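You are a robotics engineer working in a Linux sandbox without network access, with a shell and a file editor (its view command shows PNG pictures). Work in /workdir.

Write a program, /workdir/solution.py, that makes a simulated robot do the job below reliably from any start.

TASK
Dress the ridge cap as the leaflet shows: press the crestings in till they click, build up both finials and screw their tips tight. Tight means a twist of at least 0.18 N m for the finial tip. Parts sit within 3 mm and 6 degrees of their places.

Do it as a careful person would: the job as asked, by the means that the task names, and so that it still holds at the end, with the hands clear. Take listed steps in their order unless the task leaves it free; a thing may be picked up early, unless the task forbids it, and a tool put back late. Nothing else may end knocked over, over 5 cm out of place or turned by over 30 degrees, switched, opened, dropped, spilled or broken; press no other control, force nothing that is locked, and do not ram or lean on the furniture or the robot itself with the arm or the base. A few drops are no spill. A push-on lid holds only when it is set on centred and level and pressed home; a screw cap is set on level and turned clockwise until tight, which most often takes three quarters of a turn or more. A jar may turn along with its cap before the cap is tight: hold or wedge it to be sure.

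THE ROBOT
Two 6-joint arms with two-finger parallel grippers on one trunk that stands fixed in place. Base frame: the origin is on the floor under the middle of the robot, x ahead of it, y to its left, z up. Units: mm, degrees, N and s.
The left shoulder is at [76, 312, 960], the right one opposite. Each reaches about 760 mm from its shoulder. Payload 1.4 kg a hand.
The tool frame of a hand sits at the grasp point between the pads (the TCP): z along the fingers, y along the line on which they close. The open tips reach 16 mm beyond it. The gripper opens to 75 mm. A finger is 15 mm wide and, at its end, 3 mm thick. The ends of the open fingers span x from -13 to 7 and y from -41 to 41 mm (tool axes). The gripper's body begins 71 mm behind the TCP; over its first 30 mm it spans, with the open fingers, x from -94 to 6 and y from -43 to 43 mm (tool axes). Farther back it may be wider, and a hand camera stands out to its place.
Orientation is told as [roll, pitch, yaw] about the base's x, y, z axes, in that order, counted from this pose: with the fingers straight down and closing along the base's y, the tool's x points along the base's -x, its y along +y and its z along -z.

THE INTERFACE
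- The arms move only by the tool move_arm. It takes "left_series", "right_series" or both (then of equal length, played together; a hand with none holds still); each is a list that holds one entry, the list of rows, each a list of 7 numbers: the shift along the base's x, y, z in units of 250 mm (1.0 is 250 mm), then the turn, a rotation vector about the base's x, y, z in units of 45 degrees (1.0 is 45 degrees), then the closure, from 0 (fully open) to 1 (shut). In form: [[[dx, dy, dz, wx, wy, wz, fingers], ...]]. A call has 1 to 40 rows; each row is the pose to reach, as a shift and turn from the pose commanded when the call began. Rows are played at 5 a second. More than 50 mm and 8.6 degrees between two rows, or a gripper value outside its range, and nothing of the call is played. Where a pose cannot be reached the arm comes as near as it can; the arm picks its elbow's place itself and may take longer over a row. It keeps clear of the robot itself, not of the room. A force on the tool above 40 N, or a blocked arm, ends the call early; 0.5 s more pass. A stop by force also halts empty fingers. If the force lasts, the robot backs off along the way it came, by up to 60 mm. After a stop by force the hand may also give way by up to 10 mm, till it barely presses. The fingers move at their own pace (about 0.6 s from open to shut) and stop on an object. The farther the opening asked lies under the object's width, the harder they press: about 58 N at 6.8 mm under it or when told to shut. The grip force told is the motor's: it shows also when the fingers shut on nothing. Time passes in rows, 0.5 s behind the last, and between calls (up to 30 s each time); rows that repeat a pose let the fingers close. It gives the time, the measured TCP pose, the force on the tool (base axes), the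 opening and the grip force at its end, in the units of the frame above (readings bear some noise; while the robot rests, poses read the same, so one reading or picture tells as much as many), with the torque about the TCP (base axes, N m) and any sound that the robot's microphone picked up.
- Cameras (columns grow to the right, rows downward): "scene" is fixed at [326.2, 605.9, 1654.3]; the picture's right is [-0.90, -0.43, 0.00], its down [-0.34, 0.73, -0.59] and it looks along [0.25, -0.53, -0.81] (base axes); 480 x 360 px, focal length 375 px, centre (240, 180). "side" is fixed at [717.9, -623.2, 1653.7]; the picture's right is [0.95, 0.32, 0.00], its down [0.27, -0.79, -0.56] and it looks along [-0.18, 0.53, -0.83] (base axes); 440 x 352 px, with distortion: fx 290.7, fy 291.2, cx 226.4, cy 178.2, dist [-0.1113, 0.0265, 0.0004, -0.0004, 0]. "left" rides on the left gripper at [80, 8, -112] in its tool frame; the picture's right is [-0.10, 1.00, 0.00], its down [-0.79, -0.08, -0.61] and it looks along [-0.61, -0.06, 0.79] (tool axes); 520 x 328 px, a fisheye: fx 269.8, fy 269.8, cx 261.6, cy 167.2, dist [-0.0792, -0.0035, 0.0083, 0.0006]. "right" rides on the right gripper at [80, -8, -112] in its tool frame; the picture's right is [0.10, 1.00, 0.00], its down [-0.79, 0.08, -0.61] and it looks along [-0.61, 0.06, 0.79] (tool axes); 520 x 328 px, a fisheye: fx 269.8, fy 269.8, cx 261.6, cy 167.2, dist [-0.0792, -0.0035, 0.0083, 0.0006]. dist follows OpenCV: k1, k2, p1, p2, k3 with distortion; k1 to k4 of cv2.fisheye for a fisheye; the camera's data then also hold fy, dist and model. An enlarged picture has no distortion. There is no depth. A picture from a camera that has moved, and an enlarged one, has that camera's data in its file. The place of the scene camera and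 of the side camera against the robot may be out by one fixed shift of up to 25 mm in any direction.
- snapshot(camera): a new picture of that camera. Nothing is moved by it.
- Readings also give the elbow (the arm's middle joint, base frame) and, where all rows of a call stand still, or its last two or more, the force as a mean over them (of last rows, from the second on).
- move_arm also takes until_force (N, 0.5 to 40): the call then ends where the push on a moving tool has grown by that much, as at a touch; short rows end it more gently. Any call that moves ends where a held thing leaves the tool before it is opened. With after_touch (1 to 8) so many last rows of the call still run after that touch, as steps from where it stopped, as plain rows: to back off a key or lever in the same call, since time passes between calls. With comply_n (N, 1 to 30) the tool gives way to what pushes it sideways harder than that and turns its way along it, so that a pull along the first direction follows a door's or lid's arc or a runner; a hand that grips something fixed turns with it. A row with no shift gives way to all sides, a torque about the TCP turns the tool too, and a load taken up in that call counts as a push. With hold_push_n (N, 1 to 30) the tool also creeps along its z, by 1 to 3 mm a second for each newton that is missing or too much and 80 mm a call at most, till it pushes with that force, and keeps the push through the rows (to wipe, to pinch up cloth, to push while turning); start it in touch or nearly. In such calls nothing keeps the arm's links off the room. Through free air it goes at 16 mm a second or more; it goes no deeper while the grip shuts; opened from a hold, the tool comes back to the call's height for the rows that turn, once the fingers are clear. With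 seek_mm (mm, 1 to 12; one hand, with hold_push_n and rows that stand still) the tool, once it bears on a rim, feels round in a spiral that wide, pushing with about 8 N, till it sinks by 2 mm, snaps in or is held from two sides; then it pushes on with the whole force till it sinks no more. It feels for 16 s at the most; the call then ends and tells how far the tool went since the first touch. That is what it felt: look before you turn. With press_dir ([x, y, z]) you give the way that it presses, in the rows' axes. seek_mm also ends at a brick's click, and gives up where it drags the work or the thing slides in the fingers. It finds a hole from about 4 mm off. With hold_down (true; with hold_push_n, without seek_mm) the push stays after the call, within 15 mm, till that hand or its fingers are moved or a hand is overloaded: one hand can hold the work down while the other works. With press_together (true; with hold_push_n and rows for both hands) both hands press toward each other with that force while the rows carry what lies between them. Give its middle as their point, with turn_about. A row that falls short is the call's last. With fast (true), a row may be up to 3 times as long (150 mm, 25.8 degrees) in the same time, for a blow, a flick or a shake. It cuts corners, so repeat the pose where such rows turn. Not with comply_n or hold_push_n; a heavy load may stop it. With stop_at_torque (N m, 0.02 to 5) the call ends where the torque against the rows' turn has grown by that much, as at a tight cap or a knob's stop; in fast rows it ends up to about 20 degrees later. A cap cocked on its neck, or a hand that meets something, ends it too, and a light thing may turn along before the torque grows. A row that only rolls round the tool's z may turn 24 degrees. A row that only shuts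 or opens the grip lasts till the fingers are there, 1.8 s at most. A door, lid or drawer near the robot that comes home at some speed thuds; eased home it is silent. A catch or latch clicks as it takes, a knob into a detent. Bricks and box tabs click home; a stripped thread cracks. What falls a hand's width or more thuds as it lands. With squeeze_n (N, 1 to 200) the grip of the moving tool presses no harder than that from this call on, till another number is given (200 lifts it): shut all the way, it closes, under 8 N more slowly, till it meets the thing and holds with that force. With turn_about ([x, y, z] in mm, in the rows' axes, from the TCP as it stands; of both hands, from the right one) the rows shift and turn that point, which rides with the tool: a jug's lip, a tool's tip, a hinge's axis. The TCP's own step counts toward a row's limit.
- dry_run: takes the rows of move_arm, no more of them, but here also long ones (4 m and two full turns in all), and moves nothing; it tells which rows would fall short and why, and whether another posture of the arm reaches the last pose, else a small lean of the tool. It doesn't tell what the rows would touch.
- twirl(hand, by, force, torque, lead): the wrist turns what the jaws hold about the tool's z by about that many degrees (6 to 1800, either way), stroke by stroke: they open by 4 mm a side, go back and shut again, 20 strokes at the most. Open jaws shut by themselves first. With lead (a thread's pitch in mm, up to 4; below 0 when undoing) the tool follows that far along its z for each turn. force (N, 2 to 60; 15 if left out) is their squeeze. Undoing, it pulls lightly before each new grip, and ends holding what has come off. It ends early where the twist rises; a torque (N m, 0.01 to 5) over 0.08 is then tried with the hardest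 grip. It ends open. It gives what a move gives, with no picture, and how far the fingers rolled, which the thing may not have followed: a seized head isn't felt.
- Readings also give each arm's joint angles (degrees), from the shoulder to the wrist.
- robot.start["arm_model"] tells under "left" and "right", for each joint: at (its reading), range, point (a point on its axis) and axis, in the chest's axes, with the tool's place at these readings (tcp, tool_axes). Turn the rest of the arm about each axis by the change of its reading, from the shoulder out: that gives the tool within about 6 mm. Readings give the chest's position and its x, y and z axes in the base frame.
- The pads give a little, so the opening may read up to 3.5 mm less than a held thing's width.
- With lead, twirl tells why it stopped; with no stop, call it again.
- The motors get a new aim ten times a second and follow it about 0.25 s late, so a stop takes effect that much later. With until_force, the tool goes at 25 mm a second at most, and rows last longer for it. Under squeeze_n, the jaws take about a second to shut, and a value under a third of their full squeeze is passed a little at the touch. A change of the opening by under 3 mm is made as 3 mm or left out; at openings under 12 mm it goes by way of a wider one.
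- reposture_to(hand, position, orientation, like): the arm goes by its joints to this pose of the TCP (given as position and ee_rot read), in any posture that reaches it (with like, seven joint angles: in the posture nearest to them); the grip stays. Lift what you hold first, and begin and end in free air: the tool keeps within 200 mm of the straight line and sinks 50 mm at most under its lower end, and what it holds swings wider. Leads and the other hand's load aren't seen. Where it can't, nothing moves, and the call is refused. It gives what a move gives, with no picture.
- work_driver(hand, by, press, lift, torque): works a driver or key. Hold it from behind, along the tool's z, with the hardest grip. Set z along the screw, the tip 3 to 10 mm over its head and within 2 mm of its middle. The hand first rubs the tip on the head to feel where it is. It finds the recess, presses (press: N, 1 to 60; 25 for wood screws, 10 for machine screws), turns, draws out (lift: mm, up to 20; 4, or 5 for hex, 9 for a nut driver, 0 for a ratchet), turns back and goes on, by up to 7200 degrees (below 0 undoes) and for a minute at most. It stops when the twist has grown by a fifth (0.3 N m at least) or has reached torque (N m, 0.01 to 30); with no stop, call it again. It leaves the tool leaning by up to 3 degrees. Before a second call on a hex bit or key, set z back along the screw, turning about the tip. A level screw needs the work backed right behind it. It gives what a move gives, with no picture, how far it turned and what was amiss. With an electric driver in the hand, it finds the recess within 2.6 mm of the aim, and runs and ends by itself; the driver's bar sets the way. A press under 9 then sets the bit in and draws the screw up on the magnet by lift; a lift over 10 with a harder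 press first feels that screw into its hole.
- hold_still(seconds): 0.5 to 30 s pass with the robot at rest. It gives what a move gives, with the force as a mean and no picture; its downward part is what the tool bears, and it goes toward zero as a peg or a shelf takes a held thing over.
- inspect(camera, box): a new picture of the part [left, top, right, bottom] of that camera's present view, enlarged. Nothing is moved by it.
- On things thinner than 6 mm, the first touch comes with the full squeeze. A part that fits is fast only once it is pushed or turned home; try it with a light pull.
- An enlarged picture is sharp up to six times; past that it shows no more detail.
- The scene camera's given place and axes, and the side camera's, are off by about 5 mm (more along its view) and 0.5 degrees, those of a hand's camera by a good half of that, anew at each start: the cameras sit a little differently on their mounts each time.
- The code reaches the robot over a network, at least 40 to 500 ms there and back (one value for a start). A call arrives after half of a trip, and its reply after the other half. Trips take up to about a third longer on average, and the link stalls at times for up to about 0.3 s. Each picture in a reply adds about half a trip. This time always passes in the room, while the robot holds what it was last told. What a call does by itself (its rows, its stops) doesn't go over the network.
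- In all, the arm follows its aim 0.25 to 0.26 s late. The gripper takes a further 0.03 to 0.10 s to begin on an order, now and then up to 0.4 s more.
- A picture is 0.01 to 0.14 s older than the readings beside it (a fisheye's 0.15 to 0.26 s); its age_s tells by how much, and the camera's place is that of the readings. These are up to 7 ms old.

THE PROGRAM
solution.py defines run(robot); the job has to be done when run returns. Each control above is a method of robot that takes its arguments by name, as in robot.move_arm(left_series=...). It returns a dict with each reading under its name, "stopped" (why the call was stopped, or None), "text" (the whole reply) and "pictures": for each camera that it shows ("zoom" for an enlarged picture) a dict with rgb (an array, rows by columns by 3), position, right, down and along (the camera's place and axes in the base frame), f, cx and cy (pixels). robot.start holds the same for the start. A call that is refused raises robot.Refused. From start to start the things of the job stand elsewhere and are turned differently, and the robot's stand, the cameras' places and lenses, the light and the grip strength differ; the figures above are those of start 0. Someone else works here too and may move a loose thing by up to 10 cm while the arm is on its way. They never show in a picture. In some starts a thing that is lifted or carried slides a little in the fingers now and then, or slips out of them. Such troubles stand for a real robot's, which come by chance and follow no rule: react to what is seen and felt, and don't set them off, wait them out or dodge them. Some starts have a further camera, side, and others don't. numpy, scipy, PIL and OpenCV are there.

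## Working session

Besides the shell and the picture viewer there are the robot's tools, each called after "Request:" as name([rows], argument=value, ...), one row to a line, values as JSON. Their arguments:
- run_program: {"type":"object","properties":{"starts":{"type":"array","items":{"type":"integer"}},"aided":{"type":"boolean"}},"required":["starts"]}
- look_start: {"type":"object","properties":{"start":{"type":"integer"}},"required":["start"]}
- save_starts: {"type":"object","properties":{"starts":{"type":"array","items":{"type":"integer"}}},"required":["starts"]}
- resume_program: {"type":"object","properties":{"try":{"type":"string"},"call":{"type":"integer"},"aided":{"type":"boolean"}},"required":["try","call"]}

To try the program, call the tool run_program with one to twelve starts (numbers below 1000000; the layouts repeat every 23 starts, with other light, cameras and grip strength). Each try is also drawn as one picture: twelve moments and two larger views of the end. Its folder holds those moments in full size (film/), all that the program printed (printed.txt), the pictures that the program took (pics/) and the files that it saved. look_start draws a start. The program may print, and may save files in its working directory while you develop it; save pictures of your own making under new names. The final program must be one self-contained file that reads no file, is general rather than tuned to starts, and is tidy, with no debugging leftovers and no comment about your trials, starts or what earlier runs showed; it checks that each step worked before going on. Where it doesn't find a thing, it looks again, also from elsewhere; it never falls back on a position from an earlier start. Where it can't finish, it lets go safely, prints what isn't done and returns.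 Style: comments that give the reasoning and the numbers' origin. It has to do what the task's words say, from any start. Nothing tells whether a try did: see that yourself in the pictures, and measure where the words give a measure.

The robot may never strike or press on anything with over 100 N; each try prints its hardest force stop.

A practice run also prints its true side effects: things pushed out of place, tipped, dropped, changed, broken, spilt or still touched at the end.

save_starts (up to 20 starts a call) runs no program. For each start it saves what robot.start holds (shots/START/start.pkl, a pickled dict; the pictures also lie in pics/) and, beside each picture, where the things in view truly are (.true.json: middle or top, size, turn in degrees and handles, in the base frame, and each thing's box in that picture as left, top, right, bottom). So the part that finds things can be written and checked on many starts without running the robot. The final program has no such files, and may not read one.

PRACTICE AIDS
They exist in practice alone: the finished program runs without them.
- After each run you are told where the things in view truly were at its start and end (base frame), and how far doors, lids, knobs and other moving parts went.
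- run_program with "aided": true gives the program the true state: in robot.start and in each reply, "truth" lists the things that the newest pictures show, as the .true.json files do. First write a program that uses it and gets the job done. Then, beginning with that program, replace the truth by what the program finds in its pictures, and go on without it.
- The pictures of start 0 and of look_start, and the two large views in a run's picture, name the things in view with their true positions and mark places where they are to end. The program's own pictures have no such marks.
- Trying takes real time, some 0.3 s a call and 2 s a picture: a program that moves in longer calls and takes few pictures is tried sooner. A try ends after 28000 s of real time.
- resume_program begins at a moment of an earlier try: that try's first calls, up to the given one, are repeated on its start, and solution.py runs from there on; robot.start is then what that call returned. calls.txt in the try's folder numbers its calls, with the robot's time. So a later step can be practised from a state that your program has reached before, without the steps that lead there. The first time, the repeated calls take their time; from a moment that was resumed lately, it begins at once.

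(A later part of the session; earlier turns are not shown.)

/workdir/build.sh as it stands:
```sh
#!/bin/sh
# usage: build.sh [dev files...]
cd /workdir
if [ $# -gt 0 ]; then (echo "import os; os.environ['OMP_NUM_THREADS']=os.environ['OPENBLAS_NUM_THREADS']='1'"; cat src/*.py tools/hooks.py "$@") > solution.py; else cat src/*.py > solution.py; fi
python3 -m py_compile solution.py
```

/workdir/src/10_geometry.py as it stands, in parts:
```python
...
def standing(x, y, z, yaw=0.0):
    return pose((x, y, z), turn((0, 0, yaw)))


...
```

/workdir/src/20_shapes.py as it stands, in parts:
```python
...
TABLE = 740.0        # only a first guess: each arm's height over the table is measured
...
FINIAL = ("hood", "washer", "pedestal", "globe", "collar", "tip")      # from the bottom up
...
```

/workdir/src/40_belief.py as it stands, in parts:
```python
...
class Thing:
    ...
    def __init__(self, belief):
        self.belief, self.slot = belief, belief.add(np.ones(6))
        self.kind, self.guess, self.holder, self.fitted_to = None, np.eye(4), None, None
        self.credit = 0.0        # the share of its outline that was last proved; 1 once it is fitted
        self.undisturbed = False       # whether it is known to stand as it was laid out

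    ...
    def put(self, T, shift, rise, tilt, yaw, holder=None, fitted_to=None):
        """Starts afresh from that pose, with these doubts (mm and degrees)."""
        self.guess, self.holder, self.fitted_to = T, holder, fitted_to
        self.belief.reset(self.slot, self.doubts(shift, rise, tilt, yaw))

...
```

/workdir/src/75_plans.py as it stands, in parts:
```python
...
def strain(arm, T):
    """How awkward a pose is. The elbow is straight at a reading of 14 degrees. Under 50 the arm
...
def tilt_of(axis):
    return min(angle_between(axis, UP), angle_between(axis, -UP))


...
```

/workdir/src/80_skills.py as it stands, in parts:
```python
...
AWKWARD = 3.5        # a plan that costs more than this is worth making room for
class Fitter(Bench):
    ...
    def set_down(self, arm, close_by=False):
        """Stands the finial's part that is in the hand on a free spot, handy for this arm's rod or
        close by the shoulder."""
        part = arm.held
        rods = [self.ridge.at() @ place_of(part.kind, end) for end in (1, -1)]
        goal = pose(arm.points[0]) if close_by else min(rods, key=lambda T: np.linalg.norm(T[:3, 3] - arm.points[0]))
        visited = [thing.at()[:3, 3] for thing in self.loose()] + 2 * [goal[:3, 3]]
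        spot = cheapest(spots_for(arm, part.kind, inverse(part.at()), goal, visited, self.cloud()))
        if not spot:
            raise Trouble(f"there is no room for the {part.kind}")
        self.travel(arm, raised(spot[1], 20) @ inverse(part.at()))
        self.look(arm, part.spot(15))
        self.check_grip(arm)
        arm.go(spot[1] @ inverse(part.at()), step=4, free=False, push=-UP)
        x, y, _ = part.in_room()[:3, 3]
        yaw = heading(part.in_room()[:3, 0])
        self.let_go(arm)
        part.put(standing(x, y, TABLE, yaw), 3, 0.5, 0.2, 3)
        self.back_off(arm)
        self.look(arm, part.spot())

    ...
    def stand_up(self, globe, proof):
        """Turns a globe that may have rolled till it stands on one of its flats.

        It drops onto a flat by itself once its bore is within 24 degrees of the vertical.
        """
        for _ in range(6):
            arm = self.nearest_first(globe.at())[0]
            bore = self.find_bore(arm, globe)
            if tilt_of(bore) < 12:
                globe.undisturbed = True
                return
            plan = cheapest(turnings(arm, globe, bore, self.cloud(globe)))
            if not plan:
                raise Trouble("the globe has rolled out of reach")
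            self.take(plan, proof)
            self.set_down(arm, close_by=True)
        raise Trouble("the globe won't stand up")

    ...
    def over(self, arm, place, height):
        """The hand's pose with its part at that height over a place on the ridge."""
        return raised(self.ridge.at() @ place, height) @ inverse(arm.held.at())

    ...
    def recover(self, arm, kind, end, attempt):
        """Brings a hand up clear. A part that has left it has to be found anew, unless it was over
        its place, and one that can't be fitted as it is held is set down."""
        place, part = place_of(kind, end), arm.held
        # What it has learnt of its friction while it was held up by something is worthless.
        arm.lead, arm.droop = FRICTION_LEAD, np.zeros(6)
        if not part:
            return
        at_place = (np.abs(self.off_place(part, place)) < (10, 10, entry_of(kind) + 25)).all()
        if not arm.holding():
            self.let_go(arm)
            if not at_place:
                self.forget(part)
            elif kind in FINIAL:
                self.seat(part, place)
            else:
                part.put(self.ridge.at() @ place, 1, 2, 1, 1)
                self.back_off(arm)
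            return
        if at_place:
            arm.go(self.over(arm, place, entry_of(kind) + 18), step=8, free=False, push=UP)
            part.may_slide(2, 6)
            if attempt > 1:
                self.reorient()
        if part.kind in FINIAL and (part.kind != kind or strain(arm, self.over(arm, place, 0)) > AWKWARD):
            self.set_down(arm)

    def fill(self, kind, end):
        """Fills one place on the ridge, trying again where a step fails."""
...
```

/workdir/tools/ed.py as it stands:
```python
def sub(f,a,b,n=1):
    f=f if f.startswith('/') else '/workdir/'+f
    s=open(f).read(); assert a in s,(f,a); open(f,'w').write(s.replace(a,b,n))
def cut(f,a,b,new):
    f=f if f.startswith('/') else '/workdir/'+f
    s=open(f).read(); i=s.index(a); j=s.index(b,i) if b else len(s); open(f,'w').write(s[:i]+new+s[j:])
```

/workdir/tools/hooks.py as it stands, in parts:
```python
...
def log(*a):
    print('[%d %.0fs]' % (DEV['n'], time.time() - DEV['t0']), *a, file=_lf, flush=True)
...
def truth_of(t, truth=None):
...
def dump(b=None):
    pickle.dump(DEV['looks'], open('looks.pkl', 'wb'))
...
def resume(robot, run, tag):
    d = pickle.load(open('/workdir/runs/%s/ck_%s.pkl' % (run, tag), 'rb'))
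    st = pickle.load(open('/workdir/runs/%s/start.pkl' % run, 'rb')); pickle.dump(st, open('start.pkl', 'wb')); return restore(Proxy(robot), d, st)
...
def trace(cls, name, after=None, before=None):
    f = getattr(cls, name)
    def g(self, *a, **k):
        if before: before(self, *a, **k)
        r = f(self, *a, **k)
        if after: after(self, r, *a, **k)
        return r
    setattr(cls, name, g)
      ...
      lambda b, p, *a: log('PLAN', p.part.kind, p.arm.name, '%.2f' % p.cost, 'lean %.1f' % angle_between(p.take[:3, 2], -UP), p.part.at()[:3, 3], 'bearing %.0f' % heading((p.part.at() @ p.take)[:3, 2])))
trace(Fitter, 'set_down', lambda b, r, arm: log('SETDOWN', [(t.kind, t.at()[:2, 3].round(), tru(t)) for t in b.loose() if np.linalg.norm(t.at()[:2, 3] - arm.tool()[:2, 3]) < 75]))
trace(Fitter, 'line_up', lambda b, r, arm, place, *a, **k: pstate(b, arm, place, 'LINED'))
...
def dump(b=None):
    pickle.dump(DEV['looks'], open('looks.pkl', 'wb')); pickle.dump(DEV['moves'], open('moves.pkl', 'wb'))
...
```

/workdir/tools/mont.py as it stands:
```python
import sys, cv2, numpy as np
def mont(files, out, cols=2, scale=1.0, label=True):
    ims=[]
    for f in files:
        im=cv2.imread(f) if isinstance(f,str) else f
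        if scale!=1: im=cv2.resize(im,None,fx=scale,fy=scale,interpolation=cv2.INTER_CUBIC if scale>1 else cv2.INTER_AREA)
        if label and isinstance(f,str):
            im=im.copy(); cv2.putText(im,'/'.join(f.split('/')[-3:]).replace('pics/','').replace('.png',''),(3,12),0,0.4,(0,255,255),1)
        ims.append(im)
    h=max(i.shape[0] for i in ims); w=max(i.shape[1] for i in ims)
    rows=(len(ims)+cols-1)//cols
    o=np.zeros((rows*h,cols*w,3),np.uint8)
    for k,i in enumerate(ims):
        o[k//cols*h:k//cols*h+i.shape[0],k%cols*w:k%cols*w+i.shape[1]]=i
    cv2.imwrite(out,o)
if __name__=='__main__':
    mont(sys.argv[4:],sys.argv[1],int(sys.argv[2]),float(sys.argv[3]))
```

```bash
cd /workdir; sed -i 's/undisturbed = False       # whether it is known to stand as it was laid out/stands = False      # whether it is known to stand upright/; s/undisturbed/stands/g' src/*.py; cat > /tmp/e2.py <<'E'
from ed import *
sub('src/80_skills.py','''        part.put(standing(x, y, TABLE, yaw), 3, 0.5, 0.2, 3)
''','''        part.put(standing(x, y, TABLE, yaw), 3, 0.5, 0.2, 3)
        part.stands = False
''')
sub('src/80_skills.py','''        if part.kind in FINIAL and (part.kind != kind or strain(arm, self.over(arm, place, 0)) > AWKWARD):
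            self.set_down(arm)''','''        # A globe may have turned in the fingers without that showing.
        if part.kind in FINIAL and (part.kind != kind or kind == "globe"
                                    or strain(arm, self.over(arm, place, 0)) > AWKWARD):
            self.set_down(arm)''')
E
PYTHONPATH=tools python3 /tmp/e2.py; ls tools; grep -l resume tools/x*.py; tail -n 12 tools/x3.py; sed -n '720,726p' runs/050_start70/calls.txt
```

```text
armfit.py
ba.py
core.py
devbase.py
e1.py
e2.py
e3.py
ed.py
fitfinger.py
geo.py
hooks.py
kin.py
lay.py
mont.py
offline.py
plot.py
recs.py
relook.py
shapes0.py
x1.py
x2.py
x3.py
x4.py
x5.py
x6.py
x7.py
x8.py
x9.py
tools/x5.py
tools/x6.py
tools/x7.py
tools/x8.py
    def faint(f, b, arm, part):
        global LIKELY
        LIKELY = 0.97
        try: f(b, arm, part)
        finally: LIKELY = 0.45
    once(Fitter, 'confirm', faint)
    b.fill('pedestal', 1)
    arm = b.fetch('globe', 1, 0.45); part = arm.held; b.set_down(arm); b.seat(part, place_of('globe', 1)); log('FALSE SEAT')
    b.travel(arm, raised(b.ridge.at() @ place_of('globe', 1) @ holding('globe', 50, outward(arm, b.ridge.at() @ place_of('globe', 1))), 130))
    b.fill('globe', 1)
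    arm = b.fetch('clover', 1, 0.45); b.enter(arm, place_of('clover', 1)); b.withdraw(); log('WITHDRAWN', b.missing())
    arm = b.fetch('collar', 1, 0.45); b.enter(arm, place_of('collar', 1)); b.withdraw(); log('WITHDRAWN', b.missing())
720 910.1 s move_arm
721 910.3 s snapshot
722 910.9 s inspect
723 913.6 s move_arm
724 914.5 s reposture_to
725 915.6 s move_arm
726 917.1 s move_arm
```

```bash
cd /workdir; cat tools/x8.py | head -20; cat > tools/x10.py <<'E'
def tilt_true(g):
    r = truth_of(g); return r and (r[1]['centre'], 'yaw', r[1]['yaw'], 'tilt', r[1].get('tilt'))
trace(Fitter, 'find_bore', lambda b, r, arm, g: log('BORE', r, 'tilt %.0f' % tilt_of(r), tilt_true(g)))
trace(Look, 'mouth_scores', lambda l, r, g, bores: log('  MOUTH %.3f' % r.max(), bores[r.argmax()], 'q %.2f' % l.quality[g], l.views[-1].n))
def run(robot):
    try:
        b = resume(robot, '050_start70', 'trouble723')
        for a in b.arms: b.recover(a, 'globe', -1, 1)
        b.fill('globe', -1)
    except Exception: log(traceback.format_exc())
    finally: dump()
E
./build.sh tools/x10.py
```

```text
def run(robot):
  try:
    b = resume(robot, '030_start0', 'turned'); arm = b.arms[0]; place = place_of('tip', 1)
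    part = [t for t in b.things if t.kind == 'tip' and t.fitted_to][0]
    def at(bearing, dz=0): return raised(upright(part.at()), dz) @ holding('tip', 70, bearing)
    def arc(a0, a1, step=8): return [at(a) for a in np.linspace(a0, a1, 2 + int(abs(a1 - a0) / step))[1:]]
    def grip(w): arm.send([arm.aim] * 1, [1 - np.clip(w / OPEN, 0, 1)] * 1)
    out = (heading(part.at()[:3, 3] - arm.points[0]) - heading(part.at()[:3, 0])) % 360
    log('outward', out); hi, lo = out + 55, out - 55
    bearing = lambda: out + wrap(heading((inverse(part.at()) @ arm.tool())[:3, 2]) - out)
    grip(50); arm.go(at(lo), step=20); stopped = None
    for k in range(14):
        arm.go(*arc(bearing(), hi), step=100)
        m0 = arm.off_by(at(hi), PAD, np.ones(6))[0]
        if k % 3 == 0:
            b.belief.loosen(part.slot, [0, 0, 1.5, 0, 0, 0])
            b.look(arm, (apply(part.at(), (0, 0, 5)), 30))
        h = (inverse(b.ridge.at() @ place) @ part.at())[2, 3]
        arm.settle(at(hi), PAD, (2, 2, 1.5, 2, 2, 3), tries=3)
        log('stroke', k, 'h %.2f' % h, tru(part)[:70], m0, arm.off_by(at(hi), PAD, np.ones(6))[0])
```

Request:
resume_program(try="050_start70", call=723, aided=true)

```text
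start 70: the program ran to its end; ended at 989 s after 55 calls; force stops 0; side effects: none; picture: runs/051_start70/film.png
truly, at the start (base frame, mm): end hood middle [737.0, 316.0, 767.0], turned 76.0 degrees; weather washer middle [450.0, 264.0, 744.0], turned 91.0 degrees; finial pedestal middle [573.0, 277.0, 758.0], turned 98.0 degrees; finial globe middle [581.0, 378.0, 762.0], turned 124.0 degrees; finial collar middle [500.0, 338.0, 746.0], turned 74.0 degrees; end hood middle [685.0, -429.0, 767.0], turned -64.0 degrees; weather washer middle [550.0, -428.0, 744.0], turned -87.0 degrees; finial pedestal middle [478.0, -451.0, 758.0], turned -119.0 degrees; finial globe middle [558.0, -327.0, 762.0], turned -85.0 degrees; finial collar middle [436.0, -308.0, 746.0], turned -92.0 degrees; lily cresting middle [548.0, 81.0, 793.0], turned -99.0 degrees; clover cresting middle [536.0, 10.0, 783.0], turned -99.0 degrees; ring cresting middle [559.0, 152.0, 774.0], turned -99.0 degrees; finial tip middle [612.0, 449.0, 779.0], turned -66.0 degrees; lily cresting middle [558.0, -231.0, 793.0], turned -70.0 degrees; clover cresting middle [509.0, -96.0, 783.0], turned -70.0 degrees
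truly, at the end (base frame, mm): end hood middle [670.0, 144.0, 775.0], turned 89.0 degrees; weather washer middle [669.0, 128.0, 806.0], turned 106.0 degrees; finial pedestal middle [670.0, 128.0, 828.0], turned 80.0 degrees; finial globe middle [670.0, 127.0, 868.0], turned 93.0 degrees; finial collar middle [500.0, 338.0, 746.0], turned 74.0 degrees; end hood middle [669.0, -244.0, 775.0], turned -89.0 degrees; weather washer middle [669.0, -229.0, 806.0], turned -107.0 degrees; finial pedestal middle [670.0, -229.0, 828.0], turned -90.0 degrees; finial globe middle [441.0, -510.0, 762.0], turned -128.0 degrees; finial collar middle [436.0, -308.0, 746.0], turned -92.0 degrees; lily cresting middle [669.0, -25.0, 825.0], turned -91.0 degrees; clover cresting middle [670.0, 25.0, 816.0], turned -90.0 degrees; ring cresting middle [670.0, 75.0, 806.0], turned -89.0 degrees; finial tip middle [612.0, 449.0, 779.0], turned -66.0 degrees; lily cresting middle [669.0, -75.0, 825.0], turned -90.0 degrees; clover cresting middle [669.0, -125.0, 816.0], turned -90.0 degrees
```

```bash
cd /workdir; grep -v "  fit" runs/051_start70/log.txt | cut -c1-200
```

```text
[723 728s] CHECKPOINT trouble723 723
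[724 729s] MOVED end hood [670. 144. 775.] yaw 89.0 tilt 0
[724 729s] MOVED weather washer [669. 128. 806.] yaw 106.0 tilt 0
[724 729s] MOVED finial pedestal [670. 128. 828.] yaw 80.0 tilt 0
[724 729s] MOVED end hood [ 669. -244.  775.] yaw -89.0 tilt 0
[724 729s] MOVED weather washer [ 669. -229.  806.] yaw -107.0 tilt 0
[724 729s] MOVED finial pedestal [ 670. -229.  828.] yaw -90.0 tilt 0
[724 729s] MOVED lily cresting [669. -25. 825.] yaw -91.0 tilt 0
[724 729s] MOVED clover cresting [670.  25. 816.] yaw -90.0 tilt 0
[724 729s] MOVED ring cresting [670.  75. 806.] yaw -89.0 tilt 0
[724 729s] MOVED lily cresting [669. -75. 825.] yaw -90.0 tilt 0
[724 729s] MOVED clover cresting [ 669. -125.  816.] yaw -90.0 tilt 0
[724 729s]   sync right True
[731 737s]   ident ('globe', array([ 618., -511.,  740.]), '0.76') [ 619. -513.  765.]
[743 751s]   MOUTH 0.359 [-0.54  0.73  0.42] q 0.78 743
[743 751s] BORE [-0.54  0.73  0.42] tilt 65 ([626.0, -505.0, 762.0], 'yaw', -150.0, 'tilt', 115)
[743 753s] PLAN globe right 2.61 lean 50.0 [ 617.92 -510.74  739.32] bearing -51
[748 760s]   sight globe 0.82
[752 763s]   sight globe 0.47
[756 766s]   settle [ 8.11 -0.76  9.37 -0.48 -1.25  0.11] -> [ 0.84  0.22  0.59 -0.45 -0.62  0.23] tries 4 J3 77
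[759 769s]   sight globe 0.48
[761 770s]   settle [-2.38  0.56 -8.5  -0.21  0.18  0.15] -> [ 0.62  1.17 -0.05 -0.12 -0.67  0.66] tries 2 J3 77
[766 777s] INHAND globe [-1.84  0.09 -0.35] [0.02 1.07 0.  ] q 0.74 w 42.3 TRUE [625.0, -505.0, 803.0] yaw -150.0 tilt 115 z [766.0, 840.0] err [-9.33 -5.27 -1.  ]
[766 777s] TAKEN globe w 42.3 in-hand off [-2.3   0.09 -0.15] [0.02 0.66 0.  ] TRUE [625.0, -505.0, 803.0] yaw -150.0 tilt 115 z [766.0, 840.0] err [-9.33 -5.27 -1.  ]
[778 802s] Traceback (most recent call last):
  File "solution.py", line 2255, in run
    b.fill('globe', -1)
    ~~~~~~^^^^^^^^^^^^^
  File "solution.py", line 2020, in fill
    return self.fit(kind, end, proof=FAINT if attempt else LIKELY)
           ~~~~~~~~^^^^^^^^^^^^^^^^^^^^^^^^^^^^^^^^^^^^^^^^^^^^^^^
  File "solution.py", line 2155, in g
    r = f(self, *a, **k)
  File "solution.py", line 1965, in fit
    arm = next((arm for arm in self.arms if arm.held), None) or self.fetch(kind, end, proof)
                                                                ~~~~~~~~~~^^^^^^^^^^^^^^^^^^
  File "solution.py", line 1783, in fetch
    self.stand_up(part, proof)
    ~~~~~~~~~~~~~^^^^^^^^^^^^^
  File "solution.py", line 1768, in stand_up
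    self.set_down(arm, close_by=True)
    ~~~~~~~~~~~~~^^^^^^^^^^^^^^^^^^^^
  File "solution.py", line 2156, in g
    if after: after(self, r, *a, **k)
              ~~~~~^^^^^^^^^^^^^^^^^^
TypeError: <lambda>() got an unexpected keyword argument 'close_by'
```

```bash
cd /workdir; sed -i "s/trace(Fitter, 'set_down', lambda b, r, arm: /trace(Fitter, 'set_down', lambda b, r, arm, **k: /" tools/hooks.py; cd runs/051_start70; grep -E "^\[7(4[5-9]|5[0-9]) " log.txt | grep fit | cut -c1-220; python3 ../../tools/mont.py /workdir/v/m.png 3 0.75 o0743.jpg o0748.jpg o0752.jpg o0759.jpg o0766.jpg o0778.jpg
```

```text
[747 759s]   fit r [747] d [ 1.15 -0.08  1.09] [-0.03 -0.23  0.  ] globe:0.80/81
[748 760s]   fit r [748] d [ 0.01 -0.03  0.04] [-0.  0.  0.] globe:0.82/258
[751 762s]   fit r [751] d [-2.66 -0.12 -3.93] [ 0.14  0.53 -0.06] globe:0.31/67
[752 763s]   fit r [752] d [-0.   -0.07 -0.01] [-0.02  0.01  0.  ] globe:0.47/255
[758 768s]   fit r [758] d [ 1.35 -0.61  2.44] [-0.12 -0.32 -0.02] globe:0.48/83
[759 769s]   fit r [759] d [-0.04  0.05 -0.06] [0.   0.02 0.01] globe:0.44/292
```

View /workdir/v/m.png

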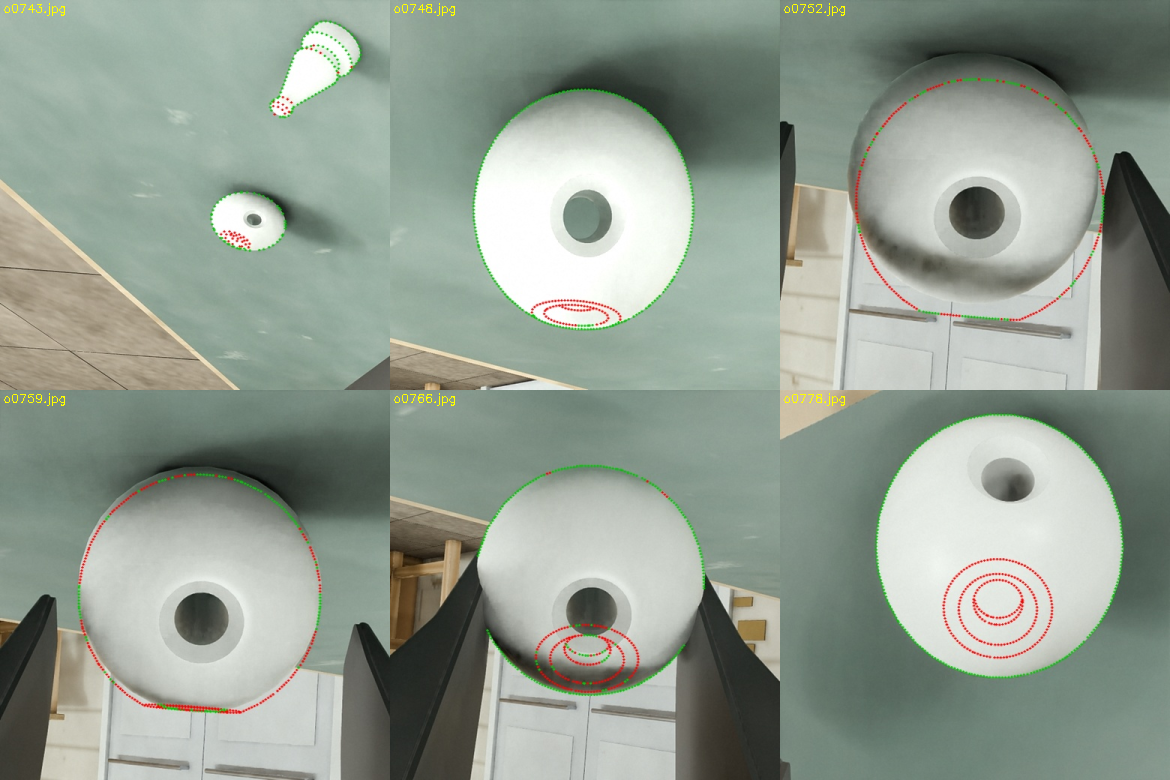

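```bash
cd /workdir; ./build.sh tools/x10.py
```

```text
(no output)
```

Request:
resume_program(try="050_start70", call=723, aided=true)

```text
start 70: the program ran to its end; ended at 2397 s after 1165 calls; force stops 0; side effects: none; picture: runs/052_start70/film.png
truly, at the start (base frame, mm): end hood middle [737.0, 316.0, 767.0], turned 76.0 degrees; weather washer middle [450.0, 264.0, 744.0], turned 91.0 degrees; finial pedestal middle [573.0, 277.0, 758.0], turned 98.0 degrees; finial globe middle [581.0, 378.0, 762.0], turned 124.0 degrees; finial collar middle [500.0, 338.0, 746.0], turned 74.0 degrees; end hood middle [685.0, -429.0, 767.0], turned -64.0 degrees; weather washer middle [550.0, -428.0, 744.0], turned -87.0 degrees; finial pedestal middle [478.0, -451.0, 758.0], turned -119.0 degrees; finial globe middle [558.0, -327.0, 762.0], turned -85.0 degrees; finial collar middle [436.0, -308.0, 746.0], turned -92.0 degrees; lily cresting middle [548.0, 81.0, 793.0], turned -99.0 degrees; clover cresting middle [536.0, 10.0, 783.0], turned -99.0 degrees; ring cresting middle [559.0, 152.0, 774.0], turned -99.0 degrees; finial tip middle [612.0, 449.0, 779.0], turned -66.0 degrees; lily cresting middle [558.0, -231.0, 793.0], turned -70.0 degrees; clover cresting middle [509.0, -96.0, 783.0], turned -70.0 degrees
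truly, at the end (base frame, mm): end hood middle [670.0, 144.0, 775.0], turned 89.0 degrees; weather washer middle [669.0, 128.0, 806.0], turned 106.0 degrees; finial pedestal middle [670.0, 128.0, 828.0], turned 80.0 degrees; finial globe middle [670.0, 127.0, 868.0], turned 93.0 degrees; finial collar middle [500.0, 338.0, 746.0], turned 74.0 degrees; end hood middle [669.0, -244.0, 775.0], turned -89.0 degrees; finial pedestal middle [670.0, -229.0, 828.0], turned -90.0 degrees; finial globe middle [670.0, -228.0, 868.0], turned -14.0 degrees; finial collar middle [436.0, -308.0, 746.0], turned -92.0 degrees; lily cresting middle [669.0, -25.0, 825.0], turned -91.0 degrees; clover cresting middle [670.0, 25.0, 816.0], turned -90.0 degrees; ring cresting middle [670.0, 75.0, 806.0], turned -89.0 degrees; finial tip middle [612.0, 449.0, 779.0], turned -66.0 degrees; lily cresting middle [669.0, -75.0, 825.0], turned -90.0 degrees; clover cresting middle [669.0, -125.0, 816.0], turned -90.0 degrees; ring cresting middle [669.0, -175.0, 806.0], turned -90.0 degrees
Trying again: the globe isn't where it was.
Trying again: the globe won't stand up.
Trying again: the globe won't stand up.
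Trying again: the globe won't stand up.
Trying again: the globe isn't in the hand.
```

```bash
cd /workdir; grep -v -E "  fit|MOVED|settle" runs/052_start70/log.txt | cut -c1-200
```

```text
[723 1s] CHECKPOINT trouble723 723
[724 2s]   sync right True
[731 10s]   ident ('globe', array([ 618., -511.,  740.]), '0.79') [ 619. -514.  765.]
[743 24s]   MOUTH 0.347 [ 0.5  -0.75 -0.43] q 0.78 743
[743 24s] BORE [ 0.5  -0.75 -0.43] tilt 64 ([626.0, -505.0, 762.0], 'yaw', -150.0, 'tilt', 115)
[743 27s] PLAN globe right 2.56 lean 50.0 [ 617.85 -510.76  739.35] bearing -51
[748 34s]   sight globe 0.82
[752 38s]   sight globe 0.41
[752 38s] TROUBLE Trying again: the globe isn't where it was.
[752 38s] CHECKPOINT trouble752 752
[758 46s]   ident ('globe', array([ 618., -511.,  740.]), '0.77') [ 618. -513.  765.]
[770 61s]   MOUTH 0.340 [-0.52  0.74  0.42] q 0.76 770
[770 61s] BORE [-0.52  0.74  0.42] tilt 65 ([626.0, -505.0, 762.0], 'yaw', -150.0, 'tilt', 115)
[770 64s] PLAN globe right 2.60 lean 50.0 [ 617.99 -511.21  739.38] bearing -51
[775 71s]   sight globe 0.83
[779 75s]   sight globe 0.57
[783 78s]   sight globe 0.49
[792 90s] INHAND globe [-1.31 -0.01  0.1 ] [0.06 0.88 0.01] q 0.37 w 42.6 TRUE [623.0, -505.0, 798.0] yaw -150.0 tilt 115 z [761.0, 835.0] err [-9.02 -2.06 -0.04]
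[792 90s] TAKEN globe w 42.6 in-hand off [-1.42 -0.01  0.02] [0.06 0.04 0.01] TRUE [623.0, -505.0, 798.0] yaw -150.0 tilt 115 z [761.0, 835.0] err [-9.02 -2.06 -0.04]
[805 117s] SETDOWN [('globe', array([ 440., -519.]), 'TRUE [443.0, -514.0, 762.0] yaw -129.0 tilt 115 z [725.0, 799.0] err [-3.23 -5.18  0.18]')]
[820 134s]   MOUTH 0.222 [ 0.69 -0.46 -0.55] q 0.70 820
[820 134s] BORE [ 0.69 -0.46 -0.55] tilt 56 ([443.0, -514.0, 762.0], 'yaw', -129.0, 'tilt', 115)
[820 135s] PLAN globe right 1.66 lean 50.0 [ 439.2  -519.04  740.26] bearing -30
[825 141s]   sight globe 0.83
[829 145s]   sight globe 0.75
[835 151s]   sight globe 0.79
[841 159s] TAKEN globe w 42.0 in-hand off [-5.1   0.08 -0.59] [ 0.03  1.55 -0.01] TRUE [443.0, -514.0, 807.0] yaw -129.0 tilt 115 z [770.0, 844.0] err [-3.13 -5.12  0.4 ]
[853 182s] SETDOWN [('globe', array([ 440., -517.]), 'TRUE [440.0, -510.0, 762.0] yaw -128.0 tilt 115 z [725.0, 799.0] err [-0.4  -6.73  0.17]')]
[868 198s]   MOUTH 0.231 [ 0.69 -0.46 -0.55] q 0.70 868
[868 198s] BORE [ 0.69 -0.46 -0.55] tilt 56 ([440.0, -510.0, 762.0], 'yaw', -128.0, 'tilt', 115)
[868 199s] PLAN globe right 1.66 lean 50.0 [ 438.98 -516.88  740.13] bearing -30
[873 205s]   sight globe 0.82
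[877 208s]   sight globe 0.79
[881 211s]   sight globe 0.76
[887 220s] TAKEN globe w 42.3 in-hand off [-0.91  0.08 -0.22] [ 0.13  1.59 -0.  ] TRUE [443.0, -511.0, 807.0] yaw -128.0 tilt 114 z [770.0, 844.0] err [ 0.01 -6.4   0.78]
[899 241s] SETDOWN [('globe', array([ 437., -516.]), 'TRUE [436.0, -509.0, 762.0] yaw -128.0 tilt 115 z [725.0, 799.0] err [ 1.09 -7.31  0.19]')]
[914 256s]   MOUTH 0.215 [ 0.69 -0.46 -0.55] q 0.70 914
[914 256s] BORE [ 0.69 -0.46 -0.55] tilt 56 ([436.0, -509.0, 762.0], 'yaw', -128.0, 'tilt', 115)
[914 257s] PLAN globe right 1.66 lean 50.0 [ 436.78 -516.26  740.14] bearing -30
[919 263s]   sight globe 0.82
[923 266s]   sight globe 0.68
[928 270s]   sight globe 0.82
[934 278s] TAKEN globe w 42.6 in-hand off [-1.86  0.09 -1.13] [0.06 1.55 0.  ] TRUE [437.0, -509.0, 807.0] yaw -129.0 tilt 115 z [771.0, 844.0] err [ 1.06 -7.66  1.08]
[946 299s] SETDOWN [('globe', array([ 437., -518.]), 'TRUE [435.0, -509.0, 762.0] yaw -129.0 tilt 115 z [725.0, 799.0] err [ 2.24 -8.76  0.22]')]
[961 313s]   MOUTH 0.228 [ 0.69 -0.46 -0.55] q 0.70 961
[961 313s] BORE [ 0.69 -0.46 -0.55] tilt 56 ([435.0, -509.0, 762.0], 'yaw', -129.0, 'tilt', 115)
[961 315s] PLAN globe right 1.66 lean 50.0 [ 436.97 -517.78  740.15] bearing -30
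[966 320s]   sight globe 0.82
[970 323s]   sight globe 0.74
[977 328s]   sight globe 0.79
[984 336s] TAKEN globe w 42.6 in-hand off [-0.36  0.08 -1.35] [ 0.11  0.47 -0.  ] TRUE [436.0, -510.0, 808.0] yaw -129.0 tilt 115 z [771.0, 845.0] err [ 3.31 -8.42  0.45]
[996 359s] SETDOWN [('globe', array([ 436., -516.]), 'TRUE [434.0, -507.0, 762.0] yaw -128.0 tilt 115 z [725.0, 799.0] err [ 2.22 -8.5   0.16]')]
[1011 376s]   MOUTH 0.210 [ 0.71 -0.44 -0.55] q 0.70 1011
[1011 376s] BORE [ 0.71 -0.44 -0.55] tilt 57 ([434.0, -507.0, 762.0], 'yaw', -128.0, 'tilt', 115)
[1011 377s] PLAN globe right 1.69 lean 50.0 [ 435.98 -515.5   740.07] bearing -30
[1016 383s]   sight globe 0.83
[1020 386s]   sight globe 0.73
[1024 390s]   sight globe 0.75
[1030 397s] TAKEN globe w 42.6 in-hand off [-0.31  0.08 -0.76] [ 0.12  0.53 -0.  ] TRUE [437.0, -509.0, 808.0] yaw -128.0 tilt 114 z [772.0, 845.0] err [ 2.62 -8.88  0.72]
[1042 418s] SETDOWN [('globe', array([ 437., -517.]), 'TRUE [434.0, -508.0, 762.0] yaw -128.0 tilt 115 z [725.0, 799.0] err [ 2.76 -8.86  0.19]')]
[1042 418s] TROUBLE Trying again: the globe won't stand up.
[1042 418s] CHECKPOINT trouble1042 1042
[1059 435s]   MOUTH 0.233 [ 0.69 -0.46 -0.55] q 0.70 1059
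[1059 435s] BORE [ 0.69 -0.46 -0.55] tilt 56 ([434.0, -508.0, 762.0], 'yaw', -128.0, 'tilt', 115)
[1059 436s] PLAN globe right 1.66 lean 50.0 [ 436.84 -516.72  740.16] bearing -30
[1064 441s]   sight globe 0.82
[1068 444s]   sight globe 0.80
[1072 447s]   sight globe 0.77
[1079 456s] TAKEN globe w 42.6 in-hand off [-1.36  0.06 -0.83] [0.06 0.45 0.01] TRUE [435.0, -508.0, 806.0] yaw -128.0 tilt 115 z [769.0, 843.0] err [ 3.06 -8.51  0.61]
[1091 478s] SETDOWN [('globe', array([ 436., -516.]), 'TRUE [433.0, -506.0, 762.0] yaw -128.0 tilt 115 z [725.0, 799.0] err [ 2.65 -9.63  0.2 ]')]
[1106 493s]   MOUTH 0.226 [ 0.69 -0.46 -0.55] q 0.70 1106
[1106 493s] BORE [ 0.69 -0.46 -0.55] tilt 56 ([433.0, -506.0, 762.0], 'yaw', -128.0, 'tilt', 115)
[1106 494s] PLAN globe right 1.66 lean 50.0 [ 435.64 -515.56  740.09] bearing -30
[1111 499s]   sight globe 0.81
[1115 502s]   sight globe 0.78
[1122 507s]   sight globe 0.79
[1128 514s] TAKEN globe w 42.6 in-hand off [-1.91  0.06 -0.13] [0.08 1.23 0.  ] TRUE [436.0, -508.0, 809.0] yaw -128.0 tilt 115 z [772.0, 846.0] err [ 2.95 -9.62  0.31]
[1140 536s] SETDOWN [('globe', array([ 434., -517.]), 'TRUE [432.0, -507.0, 762.0] yaw -128.0 tilt 115 z [725.0, 799.0] err [ 2.41 -9.72  0.17]')]
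[1155 550s]   MOUTH 0.223 [ 0.69 -0.46 -0.55] q 0.70 1155
[1155 550s] BORE [ 0.69 -0.46 -0.55] tilt 56 ([432.0, -507.0, 762.0], 'yaw', -128.0, 'tilt', 115)
[1155 551s] PLAN globe right 1.66 lean 50.0 [ 434.34 -516.72  740.14] bearing -30
[1160 556s]   sight globe 0.83
[1164 560s]   sight globe 0.76
[1168 564s]   sight globe 0.77
[1174 572s] TAKEN globe w 42.6 in-hand off [-1.9   0.02 -0.96] [-0.08  0.9   0.01] TRUE [432.0, -507.0, 808.0] yaw -128.0 tilt 114 z [771.0, 845.0] err [  3.03 -10.19   0.62]
[1186 594s] SETDOWN [('globe', array([ 436., -516.]), 'TRUE [434.0, -506.0, 762.0] yaw -129.0 tilt 115 z [725.0, 799.0] err [ 2.38 -9.75  0.16]')]
[1201 609s]   MOUTH 0.220 [ 0.69 -0.46 -0.55] q 0.70 1201
[1201 609s] BORE [ 0.69 -0.46 -0.55] tilt 56 ([434.0, -506.0, 762.0], 'yaw', -129.0, 'tilt', 115)
[1201 610s] PLAN globe right 1.66 lean 50.0 [ 436.31 -515.62  740.1 ] bearing -30
[1206 615s]   sight globe 0.83
[1210 619s]   sight globe 0.78
[1219 625s]   sight globe 0.82
[1229 635s] TAKEN globe w 42.3 in-hand off [ 0.54  0.1  -0.28] [ 0.13 -0.19 -0.  ] TRUE [434.0, -506.0, 808.0] yaw -129.0 tilt 115 z [771.0, 845.0] err [ 3.05 -9.75 -0.27]
[1241 655s] SETDOWN [('globe', array([ 435., -515.]), 'TRUE [432.0, -505.0, 762.0] yaw -129.0 tilt 115 z [725.0, 799.0] err [ 2.87 -9.82  0.26]')]
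[1256 671s]   MOUTH 0.213 [ 0.71 -0.44 -0.55] q 0.70 1256
[1256 671s] BORE [ 0.71 -0.44 -0.55] tilt 57 ([432.0, -505.0, 762.0], 'yaw', -129.0, 'tilt', 115)
[1256 672s] PLAN globe right 1.69 lean 50.0 [ 434.72 -514.85  740.12] bearing -30
[1261 676s]   sight globe 0.82
[1265 679s]   sight globe 0.78
[1273 684s]   sight globe 0.77
[1279 691s] TAKEN globe w 42.3 in-hand off [-3.35  0.08 -0.67] [ 0.1   1.31 -0.  ] TRUE [432.0, -505.0, 807.0] yaw -129.0 tilt 115 z [770.0, 844.0] err [  3.14 -10.35   0.6 ]
[1291 709s] SETDOWN [('globe', array([ 435., -516.]), 'TRUE [432.0, -507.0, 762.0] yaw -128.0 tilt 115 z [725.0, 799.0] err [ 2.61 -9.29  0.14]')]
[1306 722s]   MOUTH 0.205 [ 0.69 -0.46 -0.55] q 0.70 1306
[1306 722s] BORE [ 0.69 -0.46 -0.55] tilt 56 ([432.0, -507.0, 762.0], 'yaw', -128.0, 'tilt', 115)
[1306 723s] PLAN globe right 1.66 lean 50.0 [ 434.54 -516.08  740.05] bearing -30
[1311 727s]   sight globe 0.82
[1315 730s]   sight globe 0.78
[1320 734s]   sight globe 0.78
[1326 741s] TAKEN globe w 42.6 in-hand off [-2.09  0.1  -0.32] [0.14 0.7  0.01] TRUE [434.0, -508.0, 809.0] yaw -128.0 tilt 114 z [773.0, 846.0] err [  3.08 -10.9    0.77]
[1338 760s] SETDOWN [('globe', array([ 435., -517.]), 'TRUE [432.0, -507.0, 762.0] yaw -128.0 tilt 115 z [725.0, 799.0] err [  2.74 -10.39   0.18]')]
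[1338 760s] TROUBLE Trying again: the globe won't stand up.
[1338 760s] CHECKPOINT trouble1338 1338
[1355 775s]   MOUTH 0.224 [ 0.71 -0.44 -0.55] q 0.70 1355
[1355 775s] BORE [ 0.71 -0.44 -0.55] tilt 57 ([432.0, -507.0, 762.0], 'yaw', -128.0, 'tilt', 115)
[1355 776s] PLAN globe right 1.69 lean 50.0 [ 434.77 -517.1   740.09] bearing -30
[1360 780s]   sight globe 0.81
[1364 784s]   sight globe 0.72
[1368 787s]   sight globe 0.70
[1377 797s] TAKEN globe w 42.6 in-hand off [-0.51  0.06  0.34] [0.06 1.3  0.  ] TRUE [433.0, -508.0, 810.0] yaw -128.0 tilt 114 z [773.0, 846.0] err [  3.51 -11.09  -0.27]
[1389 819s] SETDOWN [('globe', array([ 433., -515.]), 'TRUE [430.0, -505.0, 762.0] yaw -128.0 tilt 115 z [725.0, 799.0] err [  3.2  -10.03   0.17]')]
[1404 834s]   MOUTH 0.224 [ 0.69 -0.46 -0.55] q 0.70 1404
[1404 834s] BORE [ 0.69 -0.46 -0.55] tilt 56 ([430.0, -505.0, 762.0], 'yaw', -128.0, 'tilt', 115)
[1404 835s] PLAN globe right 1.66 lean 50.0 [ 433.14 -514.8   740.08] bearing -30
[1409 840s]   sight globe 0.82
[1413 843s]   sight globe 0.77
[1417 846s]   sight globe 0.79
[1424 854s] TAKEN globe w 42.3 in-hand off [-1.63  0.09 -0.71] [0.01 1.1  0.01] TRUE [431.0, -506.0, 810.0] yaw -129.0 tilt 114 z [773.0, 847.0] err [  3.45 -10.8   -0.37]
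[1436 875s] SETDOWN [('globe', array([ 437., -517.]), 'TRUE [434.0, -506.0, 762.0] yaw -129.0 tilt 115 z [725.0, 799.0] err [  3.37 -11.22   0.14]')]
[1451 890s]   MOUTH 0.223 [ 0.69 -0.46 -0.55] q 0.69 1451
[1451 890s] BORE [ 0.69 -0.46 -0.55] tilt 56 ([434.0, -506.0, 762.0], 'yaw', -129.0, 'tilt', 115)
[1451 891s] PLAN globe right 1.66 lean 50.0 [ 437.39 -516.88  739.98] bearing -30
[1456 896s]   sight globe 0.82
[1460 899s]   sight globe 0.76
[1467 904s]   sight globe 0.77
[1475 912s] TAKEN globe w 42.3 in-hand off [ 0.6   0.07 -1.01] [ 0.04  0.95 -0.  ] TRUE [432.0, -505.0, 806.0] yaw -129.0 tilt 115 z [769.0, 843.0] err [  5.2  -11.06  -0.06]
[1487 931s] SETDOWN [('globe', array([ 432., -514.]), 'TRUE [428.0, -503.0, 762.0] yaw -129.0 tilt 115 z [725.0, 799.0] err [  3.92 -11.33   0.14]')]
[1502 945s]   MOUTH 0.221 [ 0.69 -0.46 -0.55] q 0.70 1502
[1502 945s] BORE [ 0.69 -0.46 -0.55] tilt 56 ([428.0, -503.0, 762.0], 'yaw', -129.0, 'tilt', 115)
[1502 946s] PLAN globe right 1.66 lean 50.0 [ 431.81 -514.16  740.07] bearing -30
[1507 951s]   sight globe 0.81
[1511 954s]   sight globe 0.79
[1517 958s]   sight globe 0.80
[1523 966s] TAKEN globe w 42.3 in-hand off [-2.96  0.03 -0.68] [-0.04  1.15 -0.  ] TRUE [429.0, -504.0, 808.0] yaw -129.0 tilt 114 z [771.0, 845.0] err [  5.1  -10.92   0.06]
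[1535 987s] SETDOWN [('globe', array([ 437., -515.]), 'TRUE [433.0, -504.0, 762.0] yaw -129.0 tilt 115 z [725.0, 799.0] err [  3.97 -11.1    0.18]')]
[1550 1003s]   MOUTH 0.251 [ 0.69 -0.46 -0.55] q 0.70 1550
[1550 1003s] BORE [ 0.69 -0.46 -0.55] tilt 56 ([433.0, -504.0, 762.0], 'yaw', -129.0, 'tilt', 115)
[1550 1004s] PLAN globe right 1.66 lean 50.0 [ 436.92 -514.83  740.09] bearing -30
[1555 1009s]   sight globe 0.83
[1559 1012s]   sight globe 0.76
[1565 1016s]   sight globe 0.80
[1572 1024s] TAKEN globe w 42.3 in-hand off [-3.21  0.06 -0.58] [-0.03  1.38 -0.  ] TRUE [433.0, -504.0, 807.0] yaw -129.0 tilt 114 z [771.0, 844.0] err [  4.96 -11.43   0.54]
[1584 1044s] SETDOWN [('globe', array([ 434., -516.]), 'TRUE [430.0, -504.0, 762.0] yaw -129.0 tilt 115 z [725.0, 799.0] err [  4.19 -11.55   0.16]')]
[1599 1059s]   MOUTH 0.216 [ 0.69 -0.46 -0.55] q 0.70 1599
[1599 1059s] BORE [ 0.69 -0.46 -0.55] tilt 56 ([430.0, -504.0, 762.0], 'yaw', -129.0, 'tilt', 115)
[1599 1060s] PLAN globe right 1.66 lean 50.0 [ 434.24 -515.44  740.12] bearing -30
[1604 1064s]   sight globe 0.81
[1608 1068s]   sight globe 0.76
[1612 1071s]   sight globe 0.85
[1618 1078s] TAKEN globe w 42.3 in-hand off [-3.11  0.06  0.01] [0.06 1.64 0.01] TRUE [430.0, -504.0, 804.0] yaw -129.0 tilt 115 z [768.0, 841.0] err [  4.67 -12.23   0.52]
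[1630 1097s] SETDOWN [('globe', array([ 436., -517.]), 'TRUE [431.0, -505.0, 762.0] yaw -129.0 tilt 115 z [725.0, 799.0] err [  5.2  -11.73   0.21]')]
[1630 1097s] TROUBLE Trying again: the globe won't stand up.
[1630 1097s] CHECKPOINT trouble1630 1630
[1647 1113s]   MOUTH 0.216 [ 0.69 -0.46 -0.55] q 0.70 1647
[1647 1113s] BORE [ 0.69 -0.46 -0.55] tilt 56 ([431.0, -505.0, 762.0], 'yaw', -129.0, 'tilt', 115)
[1647 1114s] PLAN globe right 1.66 lean 50.0 [ 436.26 -516.49  739.99] bearing -30
[1652 1119s]   sight globe 0.82
[1656 1122s]   sight globe 0.82
[1661 1125s]   sight globe 0.77
[1668 1133s] TAKEN globe w 42.3 in-hand off [-1.94  0.05  0.24] [-0.03  0.98  0.01] TRUE [432.0, -505.0, 807.0] yaw -129.0 tilt 114 z [770.0, 844.0] err [  5.59 -12.5    0.14]
[1680 1154s] SETDOWN [('globe', array([ 434., -513.]), 'TRUE [429.0, -501.0, 762.0] yaw -129.0 tilt 115 z [725.0, 799.0] err [  5.25 -12.12   0.15]')]
[1695 1168s]   MOUTH 0.199 [ 0.69 -0.46 -0.55] q 0.70 1695
[1695 1168s] BORE [ 0.69 -0.46 -0.55] tilt 56 ([429.0, -501.0, 762.0], 'yaw', -129.0, 'tilt', 115)
[1695 1169s] PLAN globe right 1.66 lean 50.0 [ 434.24 -513.02  740.05] bearing -30
[1700 1174s]   sight globe 0.81
[1704 1180s]   sight globe 0.80
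[1709 1183s]   sight globe 0.78
[1712 1187s] EXTRA {'stopped in row 6 (right hand)': 'the held thing left the tool; the commanded pose is now the measured one'}
[1712 1187s] TROUBLE Trying again: the globe isn't in the hand.
[1712 1187s] CHECKPOINT trouble1712 1712
[1713 1188s]   sync right True
[1720 1196s]   ident None [ 470. -487.  765.]
[1725 1201s]   ident None [ 462. -492.  765.]
[1730 1206s]   ident ('globe', array([ 462., -491.,  740.]), '0.70') [ 461. -492.  765.]
[1747 1221s]   MOUTH 0.099 [-0.39  0.78  0.48] q 0.70 1747
[1747 1221s] BORE [-0.39  0.78  0.48] tilt 61 ([457.0, -480.0, 762.0], 'yaw', -109.0, 'tilt', 115)
[1747 1222s] PLAN globe right 2.39 lean 50.0 [ 462.33 -491.58  739.65] bearing -55
[1752 1227s]   sight globe 0.82
[1756 1230s]   sight globe 0.85
[1760 1233s]   sight globe 0.89
[1767 1241s] INHAND globe [-3.39  0.84 -0.82] [1.58 9.8  0.4 ] q 0.77 w 43.7 TRUE [457.0, -480.0, 805.0] yaw -108.0 tilt 115 z [768.0, 842.0] err [  6.48 -12.31   0.01]
[1767 1241s] TAKEN globe w 43.7 in-hand off [-2.24  0.84 -1.3 ] [1.58 9.05 0.41] TRUE [457.0, -480.0, 805.0] yaw -108.0 tilt 115 z [768.0, 842.0] err [  6.48 -12.31   0.01]
[1779 1260s] SETDOWN [('globe', array([ 444., -522.]), 'TRUE [438.0, -510.0, 763.0] yaw -61.0 tilt 141 z [726.0, 799.0] err [  6.15 -12.12  -0.78]')]
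[1794 1274s]   MOUTH 0.597 [-0.44  0.36  0.82] q 0.71 1794
[1794 1274s] BORE [-0.44  0.36  0.82] tilt 35 ([438.0, -510.0, 763.0], 'yaw', -61.0, 'tilt', 141)
[1794 1275s] PLAN globe right 0.04 lean 45.0 [ 444.04 -521.99  740.25] bearing -40
[1799 1280s]   sight globe 0.83
[1803 1283s]   sight globe 0.80
[1809 1287s]   sight globe 0.83
[1815 1294s] INHAND globe [-1.55  0.03  0.33] [ 0.48 -0.89  0.01] q 0.81 w 42.6 TRUE [438.0, -510.0, 809.0] yaw -65.0 tilt 141 z [773.0, 846.0] err [  6.59 -12.36   0.3 ]
[1815 1294s] TAKEN globe w 42.6 in-hand off [-3.67  0.03  1.27] [ 0.48 -0.29  0.01] TRUE [438.0, -510.0, 809.0] yaw -65.0 tilt 141 z [773.0, 846.0] err [  6.59 -12.36   0.3 ]
[1827 1313s] SETDOWN [('globe', array([ 447., -521.]), 'TRUE [441.0, -509.0, 762.0] yaw -45.0 tilt 180 z [740.0, 784.0] err [  5.7  -12.16   0.11]')]
[1842 1327s]   MOUTH 0.298 [-0.06  0.07  1.  ] q 0.82 1842
[1842 1327s] BORE [-0.06  0.07  1.  ] tilt 5 ([441.0, -509.0, 762.0], 'yaw', -45.0, 'tilt', 180)
[1842 1332s] PLAN globe right 0.48 lean 47.5 [ 446.62 -521.01  739.96] bearing -27
[1847 1339s]   sight globe 0.93
[1851 1342s]   sight globe 0.84
[1853 1343s]   sight globe 0.86
[1859 1350s] TAKEN globe w 42.6 in-hand off [ 0.38 -2.57 -1.09] [-1.07 -0.33 -0.02] TRUE [443.0, -510.0, 809.0] yaw -52.0 tilt 179 z [787.0, 832.0] err [  5.78 -12.83   0.12]
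[1878 1376s] LINED globe off [-0.15 -0.89 78.11] [-0.6   0.26  0.15] F [-1.3, -0.8, -1.0] w 42.6 J3 63 TRUE [667.0, -229.0, 947.0] yaw -14.0 tilt 179 z [924.0, 969.0] err [  6.06 -11.49  -3.23]
[1879 1380s] ENTER globe off [-0.34  0.67 63.64] [0.21 0.15 0.05] F [3.3, -0.6, 0.0] w 42.6 J3 67 TRUE [668.0, -229.0, 931.0] yaw -14.0 tilt 178 z [909.0, 954.0] err [  6.22 -11.16  -1.7 ]
[1880 1388s] LOWER globe off [-0.48  1.18  1.52] [ 0.24  0.08 -0.03] F [0.4, 0.3, 0.4] w 42.6 J3 75 TRUE [669.0, -229.0, 871.0] yaw -14.0 tilt 178 z [848.0, 894.0] err [  5.29 -10.58  -3.82]
[1888 1400s] FITTED globe -1 [ 0.11  0.22  0.35 -0.06  0.02  0.  ] proof 0.66 TRUE [670.0, -228.0, 868.0] yaw -14.0 tilt 180 z [846.0, 890.0] err [  3.77 -12.1   -1.98]
[1888 1400s] CHECKPOINT globe-1 1888
```

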